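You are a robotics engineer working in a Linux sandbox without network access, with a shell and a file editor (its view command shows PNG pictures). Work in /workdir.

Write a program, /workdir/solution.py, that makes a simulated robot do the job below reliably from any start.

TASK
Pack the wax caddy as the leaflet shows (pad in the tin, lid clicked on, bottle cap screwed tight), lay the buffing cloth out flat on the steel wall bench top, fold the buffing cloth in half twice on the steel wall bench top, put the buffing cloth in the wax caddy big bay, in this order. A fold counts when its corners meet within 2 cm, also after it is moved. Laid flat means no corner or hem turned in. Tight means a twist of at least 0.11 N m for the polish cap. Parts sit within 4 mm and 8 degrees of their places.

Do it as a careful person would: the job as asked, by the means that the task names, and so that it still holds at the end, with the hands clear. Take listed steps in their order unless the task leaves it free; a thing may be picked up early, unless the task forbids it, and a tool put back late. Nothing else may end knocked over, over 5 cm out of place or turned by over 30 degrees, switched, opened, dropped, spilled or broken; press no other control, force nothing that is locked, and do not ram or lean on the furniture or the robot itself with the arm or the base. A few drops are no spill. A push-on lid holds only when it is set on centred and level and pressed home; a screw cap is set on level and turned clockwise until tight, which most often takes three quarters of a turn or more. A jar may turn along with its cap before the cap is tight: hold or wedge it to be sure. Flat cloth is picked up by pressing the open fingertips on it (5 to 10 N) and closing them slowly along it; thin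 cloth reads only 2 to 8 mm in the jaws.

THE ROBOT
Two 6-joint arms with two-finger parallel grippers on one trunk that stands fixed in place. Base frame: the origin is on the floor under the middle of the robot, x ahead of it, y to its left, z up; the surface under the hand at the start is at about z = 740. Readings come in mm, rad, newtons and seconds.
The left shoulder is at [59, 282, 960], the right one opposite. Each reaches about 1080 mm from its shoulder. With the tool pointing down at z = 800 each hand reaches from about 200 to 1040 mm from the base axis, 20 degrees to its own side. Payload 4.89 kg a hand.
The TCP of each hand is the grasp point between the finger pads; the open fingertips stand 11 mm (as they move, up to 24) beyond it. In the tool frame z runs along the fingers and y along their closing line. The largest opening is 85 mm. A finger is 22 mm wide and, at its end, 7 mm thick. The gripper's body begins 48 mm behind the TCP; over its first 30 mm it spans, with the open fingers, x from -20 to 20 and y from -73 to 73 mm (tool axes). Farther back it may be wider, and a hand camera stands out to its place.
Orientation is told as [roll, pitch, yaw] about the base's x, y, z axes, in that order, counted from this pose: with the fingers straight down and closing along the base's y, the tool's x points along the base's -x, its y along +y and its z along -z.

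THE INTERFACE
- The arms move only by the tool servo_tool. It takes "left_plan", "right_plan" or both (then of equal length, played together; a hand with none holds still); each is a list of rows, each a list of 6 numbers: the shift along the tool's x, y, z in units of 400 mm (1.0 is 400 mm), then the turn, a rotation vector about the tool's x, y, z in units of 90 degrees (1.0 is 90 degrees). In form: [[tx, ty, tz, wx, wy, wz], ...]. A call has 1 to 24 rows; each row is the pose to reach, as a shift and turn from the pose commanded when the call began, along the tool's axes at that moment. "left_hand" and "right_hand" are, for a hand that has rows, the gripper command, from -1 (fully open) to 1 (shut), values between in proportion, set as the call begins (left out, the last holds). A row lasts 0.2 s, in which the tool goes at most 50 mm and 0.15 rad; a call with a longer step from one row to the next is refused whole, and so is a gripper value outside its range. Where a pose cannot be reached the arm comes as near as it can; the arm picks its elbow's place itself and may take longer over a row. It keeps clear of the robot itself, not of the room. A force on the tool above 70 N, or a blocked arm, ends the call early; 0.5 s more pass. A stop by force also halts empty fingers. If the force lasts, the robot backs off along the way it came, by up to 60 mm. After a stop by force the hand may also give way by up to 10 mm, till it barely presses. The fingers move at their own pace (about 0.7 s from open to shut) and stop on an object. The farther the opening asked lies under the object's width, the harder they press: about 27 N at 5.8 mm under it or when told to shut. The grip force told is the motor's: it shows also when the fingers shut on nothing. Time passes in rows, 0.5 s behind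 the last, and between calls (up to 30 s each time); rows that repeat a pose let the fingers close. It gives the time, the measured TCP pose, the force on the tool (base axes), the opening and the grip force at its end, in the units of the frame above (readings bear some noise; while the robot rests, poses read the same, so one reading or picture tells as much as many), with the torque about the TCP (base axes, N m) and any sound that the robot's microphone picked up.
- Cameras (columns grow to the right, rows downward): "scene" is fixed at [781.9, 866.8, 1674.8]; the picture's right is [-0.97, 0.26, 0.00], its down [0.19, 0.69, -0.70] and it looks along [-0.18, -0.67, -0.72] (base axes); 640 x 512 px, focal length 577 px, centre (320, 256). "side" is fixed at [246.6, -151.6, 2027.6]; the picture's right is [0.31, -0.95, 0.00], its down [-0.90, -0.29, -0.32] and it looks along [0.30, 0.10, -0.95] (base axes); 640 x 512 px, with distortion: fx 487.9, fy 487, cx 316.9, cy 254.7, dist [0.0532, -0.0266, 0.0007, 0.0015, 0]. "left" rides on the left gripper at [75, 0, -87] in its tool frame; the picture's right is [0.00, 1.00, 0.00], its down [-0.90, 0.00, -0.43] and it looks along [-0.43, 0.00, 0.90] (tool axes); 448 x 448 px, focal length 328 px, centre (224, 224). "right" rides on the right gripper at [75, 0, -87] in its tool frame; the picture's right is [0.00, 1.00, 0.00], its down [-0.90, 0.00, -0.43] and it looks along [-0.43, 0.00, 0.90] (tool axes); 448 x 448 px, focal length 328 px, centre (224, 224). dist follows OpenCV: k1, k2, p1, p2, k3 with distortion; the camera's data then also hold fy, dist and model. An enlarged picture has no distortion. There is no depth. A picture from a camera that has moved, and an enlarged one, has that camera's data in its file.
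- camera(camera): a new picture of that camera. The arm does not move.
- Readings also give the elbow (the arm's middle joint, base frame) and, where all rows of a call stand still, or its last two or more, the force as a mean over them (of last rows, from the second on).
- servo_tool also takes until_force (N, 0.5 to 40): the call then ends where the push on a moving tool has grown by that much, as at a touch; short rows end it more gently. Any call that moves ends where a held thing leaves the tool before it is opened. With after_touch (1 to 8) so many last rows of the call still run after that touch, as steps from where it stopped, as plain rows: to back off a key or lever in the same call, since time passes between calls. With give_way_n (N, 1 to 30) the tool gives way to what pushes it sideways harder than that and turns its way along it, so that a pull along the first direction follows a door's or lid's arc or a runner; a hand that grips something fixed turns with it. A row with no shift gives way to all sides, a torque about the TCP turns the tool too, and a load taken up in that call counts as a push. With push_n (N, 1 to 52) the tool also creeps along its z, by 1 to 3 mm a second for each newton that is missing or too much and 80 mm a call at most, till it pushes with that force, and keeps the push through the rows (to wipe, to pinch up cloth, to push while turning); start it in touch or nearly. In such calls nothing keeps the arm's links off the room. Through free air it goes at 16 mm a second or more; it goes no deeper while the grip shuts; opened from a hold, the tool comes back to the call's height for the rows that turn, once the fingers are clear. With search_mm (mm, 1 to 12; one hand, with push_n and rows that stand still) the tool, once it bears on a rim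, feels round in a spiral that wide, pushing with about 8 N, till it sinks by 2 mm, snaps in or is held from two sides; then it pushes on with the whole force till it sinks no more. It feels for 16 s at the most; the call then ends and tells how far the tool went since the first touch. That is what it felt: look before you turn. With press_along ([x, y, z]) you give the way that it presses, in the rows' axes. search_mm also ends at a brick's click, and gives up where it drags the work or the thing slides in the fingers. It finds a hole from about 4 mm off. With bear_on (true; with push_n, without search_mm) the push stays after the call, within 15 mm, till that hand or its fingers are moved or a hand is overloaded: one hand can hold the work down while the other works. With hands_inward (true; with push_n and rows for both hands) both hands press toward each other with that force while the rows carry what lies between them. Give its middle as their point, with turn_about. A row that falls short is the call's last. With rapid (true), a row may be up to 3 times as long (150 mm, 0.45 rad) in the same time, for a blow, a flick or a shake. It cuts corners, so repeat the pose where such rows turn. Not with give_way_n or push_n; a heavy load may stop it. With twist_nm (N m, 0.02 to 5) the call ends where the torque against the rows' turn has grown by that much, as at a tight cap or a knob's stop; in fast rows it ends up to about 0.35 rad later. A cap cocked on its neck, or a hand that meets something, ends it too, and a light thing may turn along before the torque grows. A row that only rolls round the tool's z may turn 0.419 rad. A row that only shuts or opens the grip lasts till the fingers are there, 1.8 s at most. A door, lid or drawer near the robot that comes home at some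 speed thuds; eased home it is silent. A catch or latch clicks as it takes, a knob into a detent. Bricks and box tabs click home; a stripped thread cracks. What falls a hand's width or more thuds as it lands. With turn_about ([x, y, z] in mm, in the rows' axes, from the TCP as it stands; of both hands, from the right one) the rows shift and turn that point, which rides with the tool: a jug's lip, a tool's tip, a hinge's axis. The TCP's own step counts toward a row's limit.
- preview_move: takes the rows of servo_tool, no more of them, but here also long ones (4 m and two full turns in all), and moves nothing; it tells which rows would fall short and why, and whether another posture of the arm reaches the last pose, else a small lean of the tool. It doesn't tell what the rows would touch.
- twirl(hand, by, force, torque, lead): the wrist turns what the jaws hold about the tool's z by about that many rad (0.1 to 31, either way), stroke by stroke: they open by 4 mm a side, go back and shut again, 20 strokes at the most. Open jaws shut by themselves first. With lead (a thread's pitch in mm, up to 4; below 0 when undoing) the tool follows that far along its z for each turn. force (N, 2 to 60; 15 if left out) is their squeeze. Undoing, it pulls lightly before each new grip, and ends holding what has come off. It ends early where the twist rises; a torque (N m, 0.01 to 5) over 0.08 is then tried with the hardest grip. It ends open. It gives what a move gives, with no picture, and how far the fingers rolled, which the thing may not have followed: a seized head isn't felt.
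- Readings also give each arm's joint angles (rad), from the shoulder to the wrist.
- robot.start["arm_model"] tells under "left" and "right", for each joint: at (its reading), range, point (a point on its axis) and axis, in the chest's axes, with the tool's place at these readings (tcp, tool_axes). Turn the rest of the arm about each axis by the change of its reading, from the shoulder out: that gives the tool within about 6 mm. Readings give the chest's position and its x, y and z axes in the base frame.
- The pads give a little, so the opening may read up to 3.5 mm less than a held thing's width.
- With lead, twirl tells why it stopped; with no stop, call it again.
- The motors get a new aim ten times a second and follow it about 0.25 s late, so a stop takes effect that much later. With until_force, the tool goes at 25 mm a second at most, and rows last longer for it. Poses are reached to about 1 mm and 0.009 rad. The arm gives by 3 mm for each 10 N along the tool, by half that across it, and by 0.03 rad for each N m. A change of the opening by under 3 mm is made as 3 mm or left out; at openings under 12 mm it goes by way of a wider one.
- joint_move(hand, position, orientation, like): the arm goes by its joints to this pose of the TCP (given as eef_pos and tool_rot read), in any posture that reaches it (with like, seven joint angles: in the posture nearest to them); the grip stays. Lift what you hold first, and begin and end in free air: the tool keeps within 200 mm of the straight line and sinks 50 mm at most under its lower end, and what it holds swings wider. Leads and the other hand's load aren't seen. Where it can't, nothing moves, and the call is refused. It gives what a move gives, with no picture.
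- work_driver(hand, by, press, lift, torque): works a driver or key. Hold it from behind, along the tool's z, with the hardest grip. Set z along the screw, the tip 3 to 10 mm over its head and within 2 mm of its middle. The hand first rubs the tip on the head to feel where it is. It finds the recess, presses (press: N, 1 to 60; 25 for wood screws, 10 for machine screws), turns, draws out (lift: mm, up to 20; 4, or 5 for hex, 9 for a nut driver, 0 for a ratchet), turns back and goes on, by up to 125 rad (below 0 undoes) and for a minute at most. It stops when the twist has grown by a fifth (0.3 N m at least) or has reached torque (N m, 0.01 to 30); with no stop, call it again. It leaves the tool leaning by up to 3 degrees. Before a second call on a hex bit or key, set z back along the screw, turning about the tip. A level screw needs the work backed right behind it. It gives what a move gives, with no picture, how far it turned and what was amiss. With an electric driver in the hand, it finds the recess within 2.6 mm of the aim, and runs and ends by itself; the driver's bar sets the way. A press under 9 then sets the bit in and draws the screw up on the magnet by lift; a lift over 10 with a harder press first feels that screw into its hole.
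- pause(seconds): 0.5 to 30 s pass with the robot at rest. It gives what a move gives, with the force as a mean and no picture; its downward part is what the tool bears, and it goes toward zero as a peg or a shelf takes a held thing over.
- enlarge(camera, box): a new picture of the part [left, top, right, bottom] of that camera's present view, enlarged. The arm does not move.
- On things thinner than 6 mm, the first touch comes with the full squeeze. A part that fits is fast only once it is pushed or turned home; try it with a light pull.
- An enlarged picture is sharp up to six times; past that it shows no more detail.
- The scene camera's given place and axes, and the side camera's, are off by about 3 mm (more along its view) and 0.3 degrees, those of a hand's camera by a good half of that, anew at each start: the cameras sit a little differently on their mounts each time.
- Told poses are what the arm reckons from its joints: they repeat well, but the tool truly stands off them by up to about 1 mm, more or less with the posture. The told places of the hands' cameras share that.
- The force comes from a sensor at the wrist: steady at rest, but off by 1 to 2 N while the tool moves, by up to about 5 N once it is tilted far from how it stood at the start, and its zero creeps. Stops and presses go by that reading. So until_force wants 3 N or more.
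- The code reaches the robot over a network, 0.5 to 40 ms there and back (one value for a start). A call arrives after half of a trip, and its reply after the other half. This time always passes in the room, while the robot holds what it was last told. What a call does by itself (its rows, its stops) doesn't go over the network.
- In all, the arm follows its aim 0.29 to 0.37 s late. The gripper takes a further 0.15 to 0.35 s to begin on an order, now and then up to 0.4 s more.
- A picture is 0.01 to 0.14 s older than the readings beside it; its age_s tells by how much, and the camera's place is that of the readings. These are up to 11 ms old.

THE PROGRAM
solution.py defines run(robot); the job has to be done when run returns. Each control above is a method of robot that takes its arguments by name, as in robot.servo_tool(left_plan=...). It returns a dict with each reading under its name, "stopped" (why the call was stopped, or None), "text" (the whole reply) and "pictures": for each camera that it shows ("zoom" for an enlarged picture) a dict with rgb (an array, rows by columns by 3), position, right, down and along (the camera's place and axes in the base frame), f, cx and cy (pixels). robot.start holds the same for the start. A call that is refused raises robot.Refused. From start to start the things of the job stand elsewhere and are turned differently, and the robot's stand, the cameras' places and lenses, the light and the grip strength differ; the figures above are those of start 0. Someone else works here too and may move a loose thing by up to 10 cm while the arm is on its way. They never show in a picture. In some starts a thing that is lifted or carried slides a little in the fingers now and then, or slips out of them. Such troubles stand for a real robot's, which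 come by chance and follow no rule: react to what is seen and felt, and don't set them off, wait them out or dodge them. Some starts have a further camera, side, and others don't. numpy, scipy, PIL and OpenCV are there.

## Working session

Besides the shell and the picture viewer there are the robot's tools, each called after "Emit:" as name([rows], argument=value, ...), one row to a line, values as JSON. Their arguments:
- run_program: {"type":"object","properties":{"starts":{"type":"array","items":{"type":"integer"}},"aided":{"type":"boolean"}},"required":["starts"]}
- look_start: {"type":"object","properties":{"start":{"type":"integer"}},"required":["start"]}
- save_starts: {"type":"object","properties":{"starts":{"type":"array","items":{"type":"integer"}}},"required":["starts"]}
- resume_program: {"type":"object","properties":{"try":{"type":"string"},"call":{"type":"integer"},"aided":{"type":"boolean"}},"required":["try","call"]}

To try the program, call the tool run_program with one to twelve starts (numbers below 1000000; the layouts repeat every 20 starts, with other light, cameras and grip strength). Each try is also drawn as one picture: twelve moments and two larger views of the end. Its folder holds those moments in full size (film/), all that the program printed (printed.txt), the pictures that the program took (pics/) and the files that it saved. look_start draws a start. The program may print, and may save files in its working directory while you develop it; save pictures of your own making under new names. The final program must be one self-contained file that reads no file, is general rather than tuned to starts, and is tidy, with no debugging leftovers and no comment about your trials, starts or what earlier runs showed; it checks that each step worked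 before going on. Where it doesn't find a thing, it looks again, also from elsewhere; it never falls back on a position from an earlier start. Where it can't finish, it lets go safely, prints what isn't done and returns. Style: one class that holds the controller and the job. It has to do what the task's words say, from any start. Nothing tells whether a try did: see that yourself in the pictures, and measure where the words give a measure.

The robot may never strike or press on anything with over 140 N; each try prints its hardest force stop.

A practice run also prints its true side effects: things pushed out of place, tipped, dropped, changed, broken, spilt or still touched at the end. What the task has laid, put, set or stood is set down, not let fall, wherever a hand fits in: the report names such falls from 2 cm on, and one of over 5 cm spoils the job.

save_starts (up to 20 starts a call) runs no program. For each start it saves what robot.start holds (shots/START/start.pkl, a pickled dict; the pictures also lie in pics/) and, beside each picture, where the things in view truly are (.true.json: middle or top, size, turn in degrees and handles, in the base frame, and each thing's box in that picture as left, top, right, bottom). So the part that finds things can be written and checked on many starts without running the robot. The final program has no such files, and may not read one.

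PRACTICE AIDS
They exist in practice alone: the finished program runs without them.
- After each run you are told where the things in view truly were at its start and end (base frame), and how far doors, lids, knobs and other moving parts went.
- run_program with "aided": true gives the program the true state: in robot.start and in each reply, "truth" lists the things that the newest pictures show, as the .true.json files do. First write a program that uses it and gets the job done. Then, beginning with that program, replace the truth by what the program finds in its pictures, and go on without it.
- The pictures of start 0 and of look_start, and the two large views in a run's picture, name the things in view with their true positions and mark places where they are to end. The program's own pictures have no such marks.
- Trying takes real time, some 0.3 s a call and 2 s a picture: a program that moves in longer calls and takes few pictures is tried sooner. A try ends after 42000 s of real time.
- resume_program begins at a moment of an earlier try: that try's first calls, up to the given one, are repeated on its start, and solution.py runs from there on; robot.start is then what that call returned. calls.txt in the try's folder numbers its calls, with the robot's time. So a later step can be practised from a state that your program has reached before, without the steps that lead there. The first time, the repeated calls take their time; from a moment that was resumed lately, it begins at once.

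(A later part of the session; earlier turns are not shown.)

```bash
cd /workdir && cat src/70_fold.py src/90_main.py src/dev.py exps/cloth.py exps/f1.py exps/full.py mk.sh
```

```text
    # -------------------------------------------------------- folding and stowing

    def fold_across(self, middles):
        """Lifts the cloth at both ends of the crease till its halves hang, and lays them down toward the caddy."""
        near, far = middles[[1, 3]]
        along = self.unit(far - near)
        turn, yaws = self.wrap(self.bearing(along) - QUARTER), (QUARTER, QUARTER)
        ends = far - 12 * along, near + 12 * along
        if not self.pinch({hand: (xy, turn + QUARTER) for hand, xy in zip(HANDS, ends)}, [20]):
            return False
        width = np.linalg.norm(ends[0] - ends[1]) + 1
        last = np.array([min(680, self.leaflet[:, 0].min() - 45) - CLOTH / 2, self.work[1] - 56])
        while self.span("left", self.leaning(last + (width / 2, 0), TABLE + 14, 0.0, (0, -1), STEEP)) > 785:
            last[1] += 3

        def way(*steps):
            return [(last + (0, back), TABLE + z, -QUARTER, yaws, (0, -1), lean * STEEP) for back, z, lean in steps]
        if not self.BRISK: self.abreast([(np.mean(ends, 0), TABLE + 155, turn, yaws), *way((280, 155, 0), (255, 122, 0), (190, 114, 0.2), (110, 59, 0.7), (25, 25, 1), (0, 14, 1))], width, step=25); self.say("fold1 laid"); return True  # dev
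        self.abreast([(np.mean(ends, 0), TABLE + 155, turn, yaws), *way((290, 148, 0))], width, step=25, hold=3)
        self.abreast(way((155, 115, 0.15), (100, 70, 0.45)), width, step=148, turn=0.4, rapid=True)
        self.abreast(way((60, 42, 0.85), (25, 25, 1), (0, 14, 1)), width, step=20)
        self.say("fold1 laid")  # dev
        return True

    def withdraw(self, opening, shifts):
        """Opens the hands, draws them off the cloth by {hand: shift} and raises them."""
        self.stand(dict.fromkeys(shifts, opening))
        self.follow({hand: [self.pose(hand) + [*shift, 0, 0, 0] + [0, 0, up, 0, 0, 0] for up in (0, 80)]
                     for hand, shift in shifts.items()}, step=12)

    def view_strip(self, heel):
        """The near and the far open corner of the once folded cloth, or None if its layers do not cover."""
        middle = heel + (CLOTH / 2, CLOTH / 4)
        self.fly({"left": [self.raised("left", 930), self.eye(middle, 400, (0, 90))]}, {"left": 85})
        self.note(self.robot.pause(seconds=0.5))
        pic = self.picture("left", [*middle, TABLE], 200)
        far, near, hinge = (self.outermost(pic, middle + np.sign(way) * (CLOTH / 2, CLOTH / 4), way)
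                            for way in DIAGONALS[[0, 1, 3]])
        self.log("STRIP heel", heel, "near", near, "far", far, "hinge", hinge); self.report()  # dev
        if any(xy is None for xy in (far, near, hinge)):
            return None
        return (near, far) if np.hypot(*(far - near)) < CLOTH + 12 and np.hypot(*(far - hinge)) < CLOTH / 2 + 8 else None

    def catch_hem(self, heel, corner, entry):
        """While the right hand lifts the strip by its heel, the left one slips a finger under the near hem, entry
        from the crease, runs along that hem to the open corner and shuts on both layers."""
        def left(x, y, z, opening):
            ahead, up = self.turned([self.tip(0) - self.tip(opening), opening / 2], STEEP - QUARTER)
            return self.leaning(heel + (x + ahead, y), TABLE + z + up, -QUARTER, (-1, 0), STEEP)

        def right(x, y, z):
            return self.leaning(heel + (x, y), TABLE + z, 0.0, (0, -1), STEEP)
        x, y = corner - heel
        self.fly({"left": [self.at(heel + (0, 150), 900, -QUARTER)]}, {"left": 76})
        for *place, opening, lifted, step in (
                (-20, 85, 60, 76, (20, 26, 42), 20), (-14, entry, 8, 76, (20, 26, 42), 20),
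                (22, entry, 8, 76, (20, 26, 42), 10), (22, 48, 9, 44, (20, 26, 42), 6), (20, 64, 9, 12, (18, 24, 34), 6),
                (20 + x / 2, 94, 7.4, 12, (16, 21, 26), 10), (21 + x, y - 21, 7.4, 12, (15, 19, 22), 10)):
            self.follow({"left": [left(*place, opening)], "right": [right(*lifted)]}, step=step, turn=0.11,
                        grips={"left": opening})
            self.short({"left": left(*place, opening), "right": right(*lifted)})  # dev
            if place[1] == entry or self.PEEK and place[1] < 70: self.peek("at%d_%d" % tuple(place[:2]))  # dev
        self.stand({"left": 0})
        self.peek("caught")  # dev
        return self.holds_cloth(*HANDS) and self.opening("left") > TWO_PLIES[0]

    def swing(self, way, width):
        """Moves the held hem through steps of (x, y, z, lean, twist): the place and lean of the left fingertips
        and the twist of the right hand, which holds it nearer to its edge."""
        self.follow({"left": [self.leaning((x, y), TABLE + z, -QUARTER, (1, 0), lean) for x, y, z, lean, _ in way],
                     "right": [self.leaning((x - 6 * np.cos(twist), y - width), TABLE + z + 6 * np.sin(twist), -twist,
                                            (0, -1), STEEP) for x, y, z, _, twist in way]}, step=20, turn=0.11)
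        x, y, z, lean, twist = way[-1]; self.short({"left": self.leaning((x, y), TABLE + z, -QUARTER, (1, 0), lean), "right": self.leaning((x - 6 * np.cos(twist), y - width), TABLE + z + 6 * np.sin(twist), -twist, (0, -1), STEEP)})  # dev

    def fold_over(self, far):
        """Draws the strip back from the leaflet and lays the held hem over onto the far one; gives the middle of the
        folded cloth."""
        y = self.fingertips("left")[1]
        width = y - self.fingertips("right")[1]
        end = min(far[0] - 40, self.leaflet[:, 0].min() - 150)
        self.swing([(end - 270, y, 20, -0.35, 0.3), (end - 230, y, 83, -0.35, 0.87), (end - 146, y, 133, 0, QUARTER),
                    (end - 85, y, 97, 0.3, 2.0)], width)
        expected = np.array([end, y + 21])
        self.note(self.robot.pause(seconds=0.5))
        seen = self.outermost(self.picture("left", [*expected, TABLE], 70), expected, DIAGONALS[0])
        self.log("FAR expected", expected, "seen", seen); self.report()  # dev
        end, y = (expected if seen is None else seen - 1) - (0, 21)
        self.swing([(end - 47, y, 50, 0.5, 2.35), (end - 20, y, 13, 0.6, 2.7)], width)
        self.peek("laid")  # dev
        self.withdraw(15, {"left": (26, 0, 6), "right": (0, -24, 6)})
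        return np.array([end, y + 21]) - CLOTH / 4

    def fold_twice(self):
        """Folds the flat cloth; gives the middles of its sides, or None if a fold does not measure right."""
        for _ in range(4):
            middles, size = self.gauge("left", self.cloth.mean(0), 210)
            if size.min() < CLOTH - 20:
                return None
            if self.fold_across(middles):
                break
        else:
            return None
        heel, back_off = self.fingertips("right")[:2] - (12, 18), (0, -17, 14)
        held = self.holds_cloth(*HANDS)
        self.withdraw(24, {"left": back_off})
        for entry in (30, 20):
            corners = self.view_strip(heel) if held else None
            if corners is None:
                break
            if self.catch_hem(heel, corners[0], entry):
                middles, size = self.gauge("right", self.fold_over(corners[1]), 140)
                return middles if np.abs(size - CLOTH / 2 - 2).max() < self.LEEWAY else None
            self.withdraw(24, {"left": (-30, 0, 15)})
            held = self.holds_cloth("right")
        self.withdraw(24, {"right": back_off})
        return None

    def stow(self, middles, heel):
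        """Takes the folded cloth by the corner where all its layers join, the one nearest to heel, and draws it
        cornerwise over the caddy's rim into the bay; gives where that corner then is."""
        centre = middles.mean(0)
        heel = min(middles + np.roll(middles, 1, 0) - centre, key=lambda xy: np.linalg.norm(xy - heel))
        ahead, forward = self.unit(heel - centre), DIAGONALS[3]
        start, end = heel - 34 * ahead, self.caddy["bay"] + 64 * forward
        if not self.pinch({"right": (start, self.bearing(-ahead))}, [15]):
            return heel
        turns = [start, end - np.clip((end - start) @ forward, 0, 330) * forward, end]
        tail, way = centre, [self.leaning(start, TABLE + 20, self.bearing(-ahead))]
        for first, second in zip(turns, turns[1:]):
            for xy in np.linspace(first, second, int(np.linalg.norm(second - first) / 20) + 2)[1:]:
                tail = xy + 70 * self.unit(tail - xy)
                z = np.interp(np.linalg.norm(xy - end), (0, 60, 260, 330), (760, 800, 800, 760))
                way.append(self.leaning(xy, z, self.bearing(tail - xy)))
        self.move("right", *way, self.leaning(end, 750, way[-1][5]), step=25)
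        self.say("in bay", ["right"])  # dev
        heel = self.pose("right")[:2] + 34 * forward
        self.unpinch(["right"])
        return heel

    def fold_cloth(self):
        """Lays the cloth flat and folds it, anew if a fold goes wrong; gives the middles of its sides."""
        self.work = np.array([min(760, self.leaflet[:, 0].min() - 45) - 195, max(self.caddy["bay"][1] + 380, 10)])
        while True:
            self.flatten()
            middles = self.fold_twice()
            if middles is not None:
                return middles
            self.log("REFOLD")  # dev

    def stow_cloth(self, middles):
        heel = middles.mean(0) - 100
        for _ in range(3):
            heel = self.stow(middles, heel)
            middles, size = self.gauge("right", self.spot_cloth("right", heel, 310)[1], 140)
            if middles is None or size.max() > 180:
                break
            if np.abs(self.cloth - self.caddy["bay"]).max() < 108:
                return
        raise Unfinished("the cloth does not lie folded in the bay")

    # ------------------------------------------------------------------- the job

    def let_down(self):
        """Lowers whatever a hand still holds till it bears, and opens the hand."""
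        for hand in HANDS:
            if self.state[hand + "_grip_force"] > 2 and self.opening(hand) > 0.7:
                pose = self.pose(hand)
                self.move(hand, self.at(pose, TABLE + 28, pose[5]), step=5, until_force=4)
                self.stand({hand: min(85, self.opening(hand) + 12)})

    def do(self):
        steps = ["pack the caddy", "lay the cloth flat and fold it twice", "put the cloth in the bay"]
        try:
            self.pack_caddy()
            steps.pop(0)
            middles = self.fold_cloth()
            steps.pop(0)
            self.stow_cloth(middles)
            print("The job is done.")
        except (Unfinished, self.robot.Refused) as trouble:
            print(f"Stopped, as {trouble}. Not done: {'; '.join(steps)}.")
            self.let_down()
        for hand in HANDS:
            self.park(hand)


def run(robot):
    WaxKitJob(robot).do()


import time, json
TRUE={'tin':'paste wax tin','pad':'applicator pad','lid':'wax tin lid','bottle':'polish bottle','cap':'polish cap','brush':'detail brush'}
class Dev(WaxKitJob):
    def __init__(s, robot):
        super().__init__(robot); s.T0=time.time(); s.f=open('log.txt','a'); s.T={}; s.n=0; s.tag='x'; s.note(robot.start)
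        if 'left_eef_pos' not in s.state: s.note(robot.pause(seconds=.5))
    def note(s,r):
        for t in r.get('truth') or []: s.T[t['name']]=t
        r=super().note(r)
        if r.get('stopped') and not any(w in r['stopped'] for w in ('changed by as muc','left the tool')) or 'short' in (r.get('text') or ''):
            import inspect; s.log('  !STOP',[f.function for f in inspect.stack()[1:7] if f.function not in('play','follow','move')],(r.get('stopped') or '')[:160],[l[:160] for l in r['text'].split('\n') if 'short' in l or 'hardest' in l])
        return r
    def log(s,*a):
        np.set_printoptions(precision=1,suppress=True,linewidth=250)
        print('[%4.0f %5.1f]'%(time.time()-s.T0,s.state['t']),*a,file=s.f,flush=True)
    def truth(s,name):
        for t in s.state.get('truth') or []:
            if t['name']==TRUE.get(name,name): return t
    def say(s,tag,hands=HANDS):
        st=s.state
        s.log(tag,*[f"| {h[0]} {st[h+'_eef_pos']} F{st[h+'_contact_force']} o{st[h+'_opening']} g{st[h+'_grip_force']}" for h in hands],(st['stopped'] or '')[:70],[l for l in st['text'].split('\n') if 'heard' in l] or '')
    def picture(s,hand,around=None,half=None):
        import inspect
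        pic=super().picture(hand,around,half); s.n+=1
        fr=inspect.stack()[1]; 
        for fr in inspect.stack()[1:]:
            if not fr.function.startswith('<'): break
        name='p%03d_%s_%s'%(s.n,fr.function,str(fr.frame.f_locals.get('name','')).replace(' ',''))
        d={k:(v.tolist() if isinstance(v,np.ndarray) else v) for k,v in pic.items() if k not in('rgb','image')}
        d.update(truth=s.state.get('truth'),cloth=s.truth('buffing cloth'),known=s.T,hand=hand,pose=s.pose(hand).tolist(),opening=s.opening(hand),t=s.state['t'],around=None if around is None else [float(v) for v in around])
        cv2.imwrite(name+'.png',pic['rgb'][:,:,::-1]); json.dump(d,open(name+'.json','w')); return pic
    def true_at(s,name):
        t=s.truth(name.replace('filled ','')); return t and (t['centre'],t['tilt'])
    def in_hand(s,hand,name): return ''
    def own(s):
        c=s.T.get('buffing cloth'); return None if c is None else np.array(c['own_corners'])
    def viewed(s,corners):
        if not s.truth('buffing cloth'): s.scene()
        c=s.T.get('buffing cloth')
        if c is None: s.log('VIEW %.3f'%s.share(),sorted(round(float(k.doubt),1) for k in corners)[:5]); return
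        O=s.own(); f=lambda k:(lambda d:'%.1f%s'%(k.doubt,'T%d'%d.argmin() if d.min()<9 else ''))(np.linalg.norm(O[:,:2]-k.xy,axis=1))
        s.log('VIEW p%d %.3f'%(s.n-4,s.share()),c['lies_open'],c['top_z'],' '.join(f(k) for k in sorted(corners,key=lambda k:k.doubt)[:5]),O.astype(int).tolist())
    def gauged(s,middles,sizes):
        if not s.truth('buffing cloth'): s.scene()
        O=s.own()
        if O is None: s.log('GAUGE',np.mean(sizes,0)); return
        s.log('GAUGE p%d'%(s.n-1),'size',np.mean(sizes,0),'spread %.0f'%np.linalg.norm(O-O[:,None],axis=2).max(),O.astype(int).tolist(),'mid',np.mean(middles,0).round(1).tolist(),'diff',np.mean(middles[0]-middles[1],0))
    LEEWAY=14
    def report(s):
        if not s.truth('buffing cloth'): s.scene()
        O=s.own()
        if O is not None and s.truth('buffing cloth'): s.log('   true',O.round(1).tolist(),s.T['buffing cloth']['top_z'])
    def short(s,poses):
        for h,p in poses.items():
            e=np.linalg.norm((s.pose(h)-p)[:3]); a=np.abs((s.pose(h)-p)[3:]).max()
            if e>3 or a>.05: s.log('  SHORT',h,round(e),round(a,2),p.round(1),s.state['stopped'])
    def peek(s,name):
        p=s.pose('left'); s.picture('left',p[:3]+s.axes(p)@[0,0,25],80); s.say(name); s.report()
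    BRISK=True; EAR=7.5; PEEK=False
    def scene(s):
        if s.robot.start.get('truth') is not None: s.note(s.robot.camera(camera='scene'))
    def sweep(s):
        s.survey([]); b=s.caddy['bay']; n={'left':0,'right':0}
        for i in range(10):
            s.scene(); todo=[s.T[TRUE[k]] for k in ['bottle','brush','tin','lid','pad','cap'] if TRUE[k] in s.T]
            todo=[t for t in todo if b[1]+100<t['centre'][1]<b[1]+790 and t['centre'][2]>735]
            if not todo: break
            t=todo[0]; p=t['centre']; d=t['size'][0]; z=max(747,740+t['size'][2]-25)+s.tip(d); h='left' if p[1]>20 else 'right'
            if t.get('tilt',0)>30: z=747+s.tip(d)
            if s.pose(OTHER[h])[2]<1000: s.park(OTHER[h])
            s.travel(h,s.at(p,880,0),min(85,d+26)); s.move(h,s.at(p,z,0)); s.stand({h:0}); j=n[h]; n[h]+=1
            q=b+([-310+70*(j%3),885-70*(j//3)] if h=='left' else [-320+70*(j%3),-190+70*(j//3)])
            s.fly({h:[s.at(p,890,0),s.at(q,890,0),s.at(q,z+40,0)]}); s.move(h,s.at(q,z+8,0),step=20); s.stand({h:min(85,d+20)}); s.fly({h:[s.at(q,900,0)]})
        s.loose={}; s.log('swept',[(k,s.T[TRUE[k]]['centre']) for k in TRUE if TRUE[k] in s.T],b)
ROUNDS=10
def run(robot):
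    import traceback,os,re
    k=int((re.findall(r'start(\d+)',os.getcwd()) or [0])[-1]); s=Dev(robot); s.EAGER=bool(k%2); s.ACROSS=bool(k//2%2); s.log('VAR','EAGER'*s.EAGER,'ACROSS'*s.ACROSS)
    try:
        s.sweep(); s.stow_cloth(s.fold_cloth()); s.log('DONE')
    except Exception as e: s.log('FAILED',repr(e),traceback.format_exc()[-600:])
    for h in HANDS: s.park(h)
def variant():
    L=open('/workdir/variants.txt').read().strip().split('\n'); open('/workdir/variants.txt','w').write('\n'.join(L[1:])+'\n'); return eval('dict(%s)'%L[0]),L[0]
def run(robot):
    import traceback,os,re
    k=int(re.findall(r'start(\d+)',os.getcwd())[-1]); s=Dev(robot); V,txt=variant(); s.log('VAR',txt); s.__dict__.update(V)
    L=open(V['src']+'/log.txt').read(); v=[float(a) for a in re.findall(r'-?\d+\.?\d*',L.split('survey')[1].split('{')[0])]
    s.caddy={'bay':np.array(v[:2])}; s.leaflet=np.array(v[2:6]).reshape(2,2); s.scene(); O=s.own()[:,:2]; s.cloth=np.vstack([np.linspace(O[i],O[(i+1)%4],150) for i in range(4)])
    s.work=np.array([min(760, s.leaflet[:, 0].min() - 45) - 195, max(s.caddy["bay"][1] + 380, 10)])
    try:
        if V.get('flatten'): s.rounds=ROUNDS-V['flatten']; s.flatten()
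        m=s.fold_twice(); s.log('folded',m)
        if V.get('stow') and m is not None: s.stow_cloth(m); s.log('DONE')
    except Exception as e: s.log('FAILED',repr(e),traceback.format_exc()[-600:])
def run(robot):
    import traceback
    s=Dev(robot)
    try:
        try: s.pack_caddy(); s.log('PACKED')
        except Exception as e:
            s.log('FAILED PACK',repr(e),traceback.format_exc()[-600:]); s.stand({h:85 for h in HANDS}); s.follow({h:[s.raised(h,900)] for h in HANDS}); s.sweep()
        s.stow_cloth(s.fold_cloth()); s.log('DONE')
    except Exception as e: s.log('FAILED',repr(e),traceback.format_exc()[-600:])
    for h in HANDS: s.park(h)
#!/bin/bash
cd /workdir
if [ -n "$1" ]; then cat src/[0-8]*.py src/dev.py $1 > solution.py; else cat src/[0-9]*.py | grep -v '# dev$' > solution.py; fi
python3 -m py_compile solution.py && date
```

```bash
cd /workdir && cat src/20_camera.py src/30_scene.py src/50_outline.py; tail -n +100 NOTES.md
```

```text
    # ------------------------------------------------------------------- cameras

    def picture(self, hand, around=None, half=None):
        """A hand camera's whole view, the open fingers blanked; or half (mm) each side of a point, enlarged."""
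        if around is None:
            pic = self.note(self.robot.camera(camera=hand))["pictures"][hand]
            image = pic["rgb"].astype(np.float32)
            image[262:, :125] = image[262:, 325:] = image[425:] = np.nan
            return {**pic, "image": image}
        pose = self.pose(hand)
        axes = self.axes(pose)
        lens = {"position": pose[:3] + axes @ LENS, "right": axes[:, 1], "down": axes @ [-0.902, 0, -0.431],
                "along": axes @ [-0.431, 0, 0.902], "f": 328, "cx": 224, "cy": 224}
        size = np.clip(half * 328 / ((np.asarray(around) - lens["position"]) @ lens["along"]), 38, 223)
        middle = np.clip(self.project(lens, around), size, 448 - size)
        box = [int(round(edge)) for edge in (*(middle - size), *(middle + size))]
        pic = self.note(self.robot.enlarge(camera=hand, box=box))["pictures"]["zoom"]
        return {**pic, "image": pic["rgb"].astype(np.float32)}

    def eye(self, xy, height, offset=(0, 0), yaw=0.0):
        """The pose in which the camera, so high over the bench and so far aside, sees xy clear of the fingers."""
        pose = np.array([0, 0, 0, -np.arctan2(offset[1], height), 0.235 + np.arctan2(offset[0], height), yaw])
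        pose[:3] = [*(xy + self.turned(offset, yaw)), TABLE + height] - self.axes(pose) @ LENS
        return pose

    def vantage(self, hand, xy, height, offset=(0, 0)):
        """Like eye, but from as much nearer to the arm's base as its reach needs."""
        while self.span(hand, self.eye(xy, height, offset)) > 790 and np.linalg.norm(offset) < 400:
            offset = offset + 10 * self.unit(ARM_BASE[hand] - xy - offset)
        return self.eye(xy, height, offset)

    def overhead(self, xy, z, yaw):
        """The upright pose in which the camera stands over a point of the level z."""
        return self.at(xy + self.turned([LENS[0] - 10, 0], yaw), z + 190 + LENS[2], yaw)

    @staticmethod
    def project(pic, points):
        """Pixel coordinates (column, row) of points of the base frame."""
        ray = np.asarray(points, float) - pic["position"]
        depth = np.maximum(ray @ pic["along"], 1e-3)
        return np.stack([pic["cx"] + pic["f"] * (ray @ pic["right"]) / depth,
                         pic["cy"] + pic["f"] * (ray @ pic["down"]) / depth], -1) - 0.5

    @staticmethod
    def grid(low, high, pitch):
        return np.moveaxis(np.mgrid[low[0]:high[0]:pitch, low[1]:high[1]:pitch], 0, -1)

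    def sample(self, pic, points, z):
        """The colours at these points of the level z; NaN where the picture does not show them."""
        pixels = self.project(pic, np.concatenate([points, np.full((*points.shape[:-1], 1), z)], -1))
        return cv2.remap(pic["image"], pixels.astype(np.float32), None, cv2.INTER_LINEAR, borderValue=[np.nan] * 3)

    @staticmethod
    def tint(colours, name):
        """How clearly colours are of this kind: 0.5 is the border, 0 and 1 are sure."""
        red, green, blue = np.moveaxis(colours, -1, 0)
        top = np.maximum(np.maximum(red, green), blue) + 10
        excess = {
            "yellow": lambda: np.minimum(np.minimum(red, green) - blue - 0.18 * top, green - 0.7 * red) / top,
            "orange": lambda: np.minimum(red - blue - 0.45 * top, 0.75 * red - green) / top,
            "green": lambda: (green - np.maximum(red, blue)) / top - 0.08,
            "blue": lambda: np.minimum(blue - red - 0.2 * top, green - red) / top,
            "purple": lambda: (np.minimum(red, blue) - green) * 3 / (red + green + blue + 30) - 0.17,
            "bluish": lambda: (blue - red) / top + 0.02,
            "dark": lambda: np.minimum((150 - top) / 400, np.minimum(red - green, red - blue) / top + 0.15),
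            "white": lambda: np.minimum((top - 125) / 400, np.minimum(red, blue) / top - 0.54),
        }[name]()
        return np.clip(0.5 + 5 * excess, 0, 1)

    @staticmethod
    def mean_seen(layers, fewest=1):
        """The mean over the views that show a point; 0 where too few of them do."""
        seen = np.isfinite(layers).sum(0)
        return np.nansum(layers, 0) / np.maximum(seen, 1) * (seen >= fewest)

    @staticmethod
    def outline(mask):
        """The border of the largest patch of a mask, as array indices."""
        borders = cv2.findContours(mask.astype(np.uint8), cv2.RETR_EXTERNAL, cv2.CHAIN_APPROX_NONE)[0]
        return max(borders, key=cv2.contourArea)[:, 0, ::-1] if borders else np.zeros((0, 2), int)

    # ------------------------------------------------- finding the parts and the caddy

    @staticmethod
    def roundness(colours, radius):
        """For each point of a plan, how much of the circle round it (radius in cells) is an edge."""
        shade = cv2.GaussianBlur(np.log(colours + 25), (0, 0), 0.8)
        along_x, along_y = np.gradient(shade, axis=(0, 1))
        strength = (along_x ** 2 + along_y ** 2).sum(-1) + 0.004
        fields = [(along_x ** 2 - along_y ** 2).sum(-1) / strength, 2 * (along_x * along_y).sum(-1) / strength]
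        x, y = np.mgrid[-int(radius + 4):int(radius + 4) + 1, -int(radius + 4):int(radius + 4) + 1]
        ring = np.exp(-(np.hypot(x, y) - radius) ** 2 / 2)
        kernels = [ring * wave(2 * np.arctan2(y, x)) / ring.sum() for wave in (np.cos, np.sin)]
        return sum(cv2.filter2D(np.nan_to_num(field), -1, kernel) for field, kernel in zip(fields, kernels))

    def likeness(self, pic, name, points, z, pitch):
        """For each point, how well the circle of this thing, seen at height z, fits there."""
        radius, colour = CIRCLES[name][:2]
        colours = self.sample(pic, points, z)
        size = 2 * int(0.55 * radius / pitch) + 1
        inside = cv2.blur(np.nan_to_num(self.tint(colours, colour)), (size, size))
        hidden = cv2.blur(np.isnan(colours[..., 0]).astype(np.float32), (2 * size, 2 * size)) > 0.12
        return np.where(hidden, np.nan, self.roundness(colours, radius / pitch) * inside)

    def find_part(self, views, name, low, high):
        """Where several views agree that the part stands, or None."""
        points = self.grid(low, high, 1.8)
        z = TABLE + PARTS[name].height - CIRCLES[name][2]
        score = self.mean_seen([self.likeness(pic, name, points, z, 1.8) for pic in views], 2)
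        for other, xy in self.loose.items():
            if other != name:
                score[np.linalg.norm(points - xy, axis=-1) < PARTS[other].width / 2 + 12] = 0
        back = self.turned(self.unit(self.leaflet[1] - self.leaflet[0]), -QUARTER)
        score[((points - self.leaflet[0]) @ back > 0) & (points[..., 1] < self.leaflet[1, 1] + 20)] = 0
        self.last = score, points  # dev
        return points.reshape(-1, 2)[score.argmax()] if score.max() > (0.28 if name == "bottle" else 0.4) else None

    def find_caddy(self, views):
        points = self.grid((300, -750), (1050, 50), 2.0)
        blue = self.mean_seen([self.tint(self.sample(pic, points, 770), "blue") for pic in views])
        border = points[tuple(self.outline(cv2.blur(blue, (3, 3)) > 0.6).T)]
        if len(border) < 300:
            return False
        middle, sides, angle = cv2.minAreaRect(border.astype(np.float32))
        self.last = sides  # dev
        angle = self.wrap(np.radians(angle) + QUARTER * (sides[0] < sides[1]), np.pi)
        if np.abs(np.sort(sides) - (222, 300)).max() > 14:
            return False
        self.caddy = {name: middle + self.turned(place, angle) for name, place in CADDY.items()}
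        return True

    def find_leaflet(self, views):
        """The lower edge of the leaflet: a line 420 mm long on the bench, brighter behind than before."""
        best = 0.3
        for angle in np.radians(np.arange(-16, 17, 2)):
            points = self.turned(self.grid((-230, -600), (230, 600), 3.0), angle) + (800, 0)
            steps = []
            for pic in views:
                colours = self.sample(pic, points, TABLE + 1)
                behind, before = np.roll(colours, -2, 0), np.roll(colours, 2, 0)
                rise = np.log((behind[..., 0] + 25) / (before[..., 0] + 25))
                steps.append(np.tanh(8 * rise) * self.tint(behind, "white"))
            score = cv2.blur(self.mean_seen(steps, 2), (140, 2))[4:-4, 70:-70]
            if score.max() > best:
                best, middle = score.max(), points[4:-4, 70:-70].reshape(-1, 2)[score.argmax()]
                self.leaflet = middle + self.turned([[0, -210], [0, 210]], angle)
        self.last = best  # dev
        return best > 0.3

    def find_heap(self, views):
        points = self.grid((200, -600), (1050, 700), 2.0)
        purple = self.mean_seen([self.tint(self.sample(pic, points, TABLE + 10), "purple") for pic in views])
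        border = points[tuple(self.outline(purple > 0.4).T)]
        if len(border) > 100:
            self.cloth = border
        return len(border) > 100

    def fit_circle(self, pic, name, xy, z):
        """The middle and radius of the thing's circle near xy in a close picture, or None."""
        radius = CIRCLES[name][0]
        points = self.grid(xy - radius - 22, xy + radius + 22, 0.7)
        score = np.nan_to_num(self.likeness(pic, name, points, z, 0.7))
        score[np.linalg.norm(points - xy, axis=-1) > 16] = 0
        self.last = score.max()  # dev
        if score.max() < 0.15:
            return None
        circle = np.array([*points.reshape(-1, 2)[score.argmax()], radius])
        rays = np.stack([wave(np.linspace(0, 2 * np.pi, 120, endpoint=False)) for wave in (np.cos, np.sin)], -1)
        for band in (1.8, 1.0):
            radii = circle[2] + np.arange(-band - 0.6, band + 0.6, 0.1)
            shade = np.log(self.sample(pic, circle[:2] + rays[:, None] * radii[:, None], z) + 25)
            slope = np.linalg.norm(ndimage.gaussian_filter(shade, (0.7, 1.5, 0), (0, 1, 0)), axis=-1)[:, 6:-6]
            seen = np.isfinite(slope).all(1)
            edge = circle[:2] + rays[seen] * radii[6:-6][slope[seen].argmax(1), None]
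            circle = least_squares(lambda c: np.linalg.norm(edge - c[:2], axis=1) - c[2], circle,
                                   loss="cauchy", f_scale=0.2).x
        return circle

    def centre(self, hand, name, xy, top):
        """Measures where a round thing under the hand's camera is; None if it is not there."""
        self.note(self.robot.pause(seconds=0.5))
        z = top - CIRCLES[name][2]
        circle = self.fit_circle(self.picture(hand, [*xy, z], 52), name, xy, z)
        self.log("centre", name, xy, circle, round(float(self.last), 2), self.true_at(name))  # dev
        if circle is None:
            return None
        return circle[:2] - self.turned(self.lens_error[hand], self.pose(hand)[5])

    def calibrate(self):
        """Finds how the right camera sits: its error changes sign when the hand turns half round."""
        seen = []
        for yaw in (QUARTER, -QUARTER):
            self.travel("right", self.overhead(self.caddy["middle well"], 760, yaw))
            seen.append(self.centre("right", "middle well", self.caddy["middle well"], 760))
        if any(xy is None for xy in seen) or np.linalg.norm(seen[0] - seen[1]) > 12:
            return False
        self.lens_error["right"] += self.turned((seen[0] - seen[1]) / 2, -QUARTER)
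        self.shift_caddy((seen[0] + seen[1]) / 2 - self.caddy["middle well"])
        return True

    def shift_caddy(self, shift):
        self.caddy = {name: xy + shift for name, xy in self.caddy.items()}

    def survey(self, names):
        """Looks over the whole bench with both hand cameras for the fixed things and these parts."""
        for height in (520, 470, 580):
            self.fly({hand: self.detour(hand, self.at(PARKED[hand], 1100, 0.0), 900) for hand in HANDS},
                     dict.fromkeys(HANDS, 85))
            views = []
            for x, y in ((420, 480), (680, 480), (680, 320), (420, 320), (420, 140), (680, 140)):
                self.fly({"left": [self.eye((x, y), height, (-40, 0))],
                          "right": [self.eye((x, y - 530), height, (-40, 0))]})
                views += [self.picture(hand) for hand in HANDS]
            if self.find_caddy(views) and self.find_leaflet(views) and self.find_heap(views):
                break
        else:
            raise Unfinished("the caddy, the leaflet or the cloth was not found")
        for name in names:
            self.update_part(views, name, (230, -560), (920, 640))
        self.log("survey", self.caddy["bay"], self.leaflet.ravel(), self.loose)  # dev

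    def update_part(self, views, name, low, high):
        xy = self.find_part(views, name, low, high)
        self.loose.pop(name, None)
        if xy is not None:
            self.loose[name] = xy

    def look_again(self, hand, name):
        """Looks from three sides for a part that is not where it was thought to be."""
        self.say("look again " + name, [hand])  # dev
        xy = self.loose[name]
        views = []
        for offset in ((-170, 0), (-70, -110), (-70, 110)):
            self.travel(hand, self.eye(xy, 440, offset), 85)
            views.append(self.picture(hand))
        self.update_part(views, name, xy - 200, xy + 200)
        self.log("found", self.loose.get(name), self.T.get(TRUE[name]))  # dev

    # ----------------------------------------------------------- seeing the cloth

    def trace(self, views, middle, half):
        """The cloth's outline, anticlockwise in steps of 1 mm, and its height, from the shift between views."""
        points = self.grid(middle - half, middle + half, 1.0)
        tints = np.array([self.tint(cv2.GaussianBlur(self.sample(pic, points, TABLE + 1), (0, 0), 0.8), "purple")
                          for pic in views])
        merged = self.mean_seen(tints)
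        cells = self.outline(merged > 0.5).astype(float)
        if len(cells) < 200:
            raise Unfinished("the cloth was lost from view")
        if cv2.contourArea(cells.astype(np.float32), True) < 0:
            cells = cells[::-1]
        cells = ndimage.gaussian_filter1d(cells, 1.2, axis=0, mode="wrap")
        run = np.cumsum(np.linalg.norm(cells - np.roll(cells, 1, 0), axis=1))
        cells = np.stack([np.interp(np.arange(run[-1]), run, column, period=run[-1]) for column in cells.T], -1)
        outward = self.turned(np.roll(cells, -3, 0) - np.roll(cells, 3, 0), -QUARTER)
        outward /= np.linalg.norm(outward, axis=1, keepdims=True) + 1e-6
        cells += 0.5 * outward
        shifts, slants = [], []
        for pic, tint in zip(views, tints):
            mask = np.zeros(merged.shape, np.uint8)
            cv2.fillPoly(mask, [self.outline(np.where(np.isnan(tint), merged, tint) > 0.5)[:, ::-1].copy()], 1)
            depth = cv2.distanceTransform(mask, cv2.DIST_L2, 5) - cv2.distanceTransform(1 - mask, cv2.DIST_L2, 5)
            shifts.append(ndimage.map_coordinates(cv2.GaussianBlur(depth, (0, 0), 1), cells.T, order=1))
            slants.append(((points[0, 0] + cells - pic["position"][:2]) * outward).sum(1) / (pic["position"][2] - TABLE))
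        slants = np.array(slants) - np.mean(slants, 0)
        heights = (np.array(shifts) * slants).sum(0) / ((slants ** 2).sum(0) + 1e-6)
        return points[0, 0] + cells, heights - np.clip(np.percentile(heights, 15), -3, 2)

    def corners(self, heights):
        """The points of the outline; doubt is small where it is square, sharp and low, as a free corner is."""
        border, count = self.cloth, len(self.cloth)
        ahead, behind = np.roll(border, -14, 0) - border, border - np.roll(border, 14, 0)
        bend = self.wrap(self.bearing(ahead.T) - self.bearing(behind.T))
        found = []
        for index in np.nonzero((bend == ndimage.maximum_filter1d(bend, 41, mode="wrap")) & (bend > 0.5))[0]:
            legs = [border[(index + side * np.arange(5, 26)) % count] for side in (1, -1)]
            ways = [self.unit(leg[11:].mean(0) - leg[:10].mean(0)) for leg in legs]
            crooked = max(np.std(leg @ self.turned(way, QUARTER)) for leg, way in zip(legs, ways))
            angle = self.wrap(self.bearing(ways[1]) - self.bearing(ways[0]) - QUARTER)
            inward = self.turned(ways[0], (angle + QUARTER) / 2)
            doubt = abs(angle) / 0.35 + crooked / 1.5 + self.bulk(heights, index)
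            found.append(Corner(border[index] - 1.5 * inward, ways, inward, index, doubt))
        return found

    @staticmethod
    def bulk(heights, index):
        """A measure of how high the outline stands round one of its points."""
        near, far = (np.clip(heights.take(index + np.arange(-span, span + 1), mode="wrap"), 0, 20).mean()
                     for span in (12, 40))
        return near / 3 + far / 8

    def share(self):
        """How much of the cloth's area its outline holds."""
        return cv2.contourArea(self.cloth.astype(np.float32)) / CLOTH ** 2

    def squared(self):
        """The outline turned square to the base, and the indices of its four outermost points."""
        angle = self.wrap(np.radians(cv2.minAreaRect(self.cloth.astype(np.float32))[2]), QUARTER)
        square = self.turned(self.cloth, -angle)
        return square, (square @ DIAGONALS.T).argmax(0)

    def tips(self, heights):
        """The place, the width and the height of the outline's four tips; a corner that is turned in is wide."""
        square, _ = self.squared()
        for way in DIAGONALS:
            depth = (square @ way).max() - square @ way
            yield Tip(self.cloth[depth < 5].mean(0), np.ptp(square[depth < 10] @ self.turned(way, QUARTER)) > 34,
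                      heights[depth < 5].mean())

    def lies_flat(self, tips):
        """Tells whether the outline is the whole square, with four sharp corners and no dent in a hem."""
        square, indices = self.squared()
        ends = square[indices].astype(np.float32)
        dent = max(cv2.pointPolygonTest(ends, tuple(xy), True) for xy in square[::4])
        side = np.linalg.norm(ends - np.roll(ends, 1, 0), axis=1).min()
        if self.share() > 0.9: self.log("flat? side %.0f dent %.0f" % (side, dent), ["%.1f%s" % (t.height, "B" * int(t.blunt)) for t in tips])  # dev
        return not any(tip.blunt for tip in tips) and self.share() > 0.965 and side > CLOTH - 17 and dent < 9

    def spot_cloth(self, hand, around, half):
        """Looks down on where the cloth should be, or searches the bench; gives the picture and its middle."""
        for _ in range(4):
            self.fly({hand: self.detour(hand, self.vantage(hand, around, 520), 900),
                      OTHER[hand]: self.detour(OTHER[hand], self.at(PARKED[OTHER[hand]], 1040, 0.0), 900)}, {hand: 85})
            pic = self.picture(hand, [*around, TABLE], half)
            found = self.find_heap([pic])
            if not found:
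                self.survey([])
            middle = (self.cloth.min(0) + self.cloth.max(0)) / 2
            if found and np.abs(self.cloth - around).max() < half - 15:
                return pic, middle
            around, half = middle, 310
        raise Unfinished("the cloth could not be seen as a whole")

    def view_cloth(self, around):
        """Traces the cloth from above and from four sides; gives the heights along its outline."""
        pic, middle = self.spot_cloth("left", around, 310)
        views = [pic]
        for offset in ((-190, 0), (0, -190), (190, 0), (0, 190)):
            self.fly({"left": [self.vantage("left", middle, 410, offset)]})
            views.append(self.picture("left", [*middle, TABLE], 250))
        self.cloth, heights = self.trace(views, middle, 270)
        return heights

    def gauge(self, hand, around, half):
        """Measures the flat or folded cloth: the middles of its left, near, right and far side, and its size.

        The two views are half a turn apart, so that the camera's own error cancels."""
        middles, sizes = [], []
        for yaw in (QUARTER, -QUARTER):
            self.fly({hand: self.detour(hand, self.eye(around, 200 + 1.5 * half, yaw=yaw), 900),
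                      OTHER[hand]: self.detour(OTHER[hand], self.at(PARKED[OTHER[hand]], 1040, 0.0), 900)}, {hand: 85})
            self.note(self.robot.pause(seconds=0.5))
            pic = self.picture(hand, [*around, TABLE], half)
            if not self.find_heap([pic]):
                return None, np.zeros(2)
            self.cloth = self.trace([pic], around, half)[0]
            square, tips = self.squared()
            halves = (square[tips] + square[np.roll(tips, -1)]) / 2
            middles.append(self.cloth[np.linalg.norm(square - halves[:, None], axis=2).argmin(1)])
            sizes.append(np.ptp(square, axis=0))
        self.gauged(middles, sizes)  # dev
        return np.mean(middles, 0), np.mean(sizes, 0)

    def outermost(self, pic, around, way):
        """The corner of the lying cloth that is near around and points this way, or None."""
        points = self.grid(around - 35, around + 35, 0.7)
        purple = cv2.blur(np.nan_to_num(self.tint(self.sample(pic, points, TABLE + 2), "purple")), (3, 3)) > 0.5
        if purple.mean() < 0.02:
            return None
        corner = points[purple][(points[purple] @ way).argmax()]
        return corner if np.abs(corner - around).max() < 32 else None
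```

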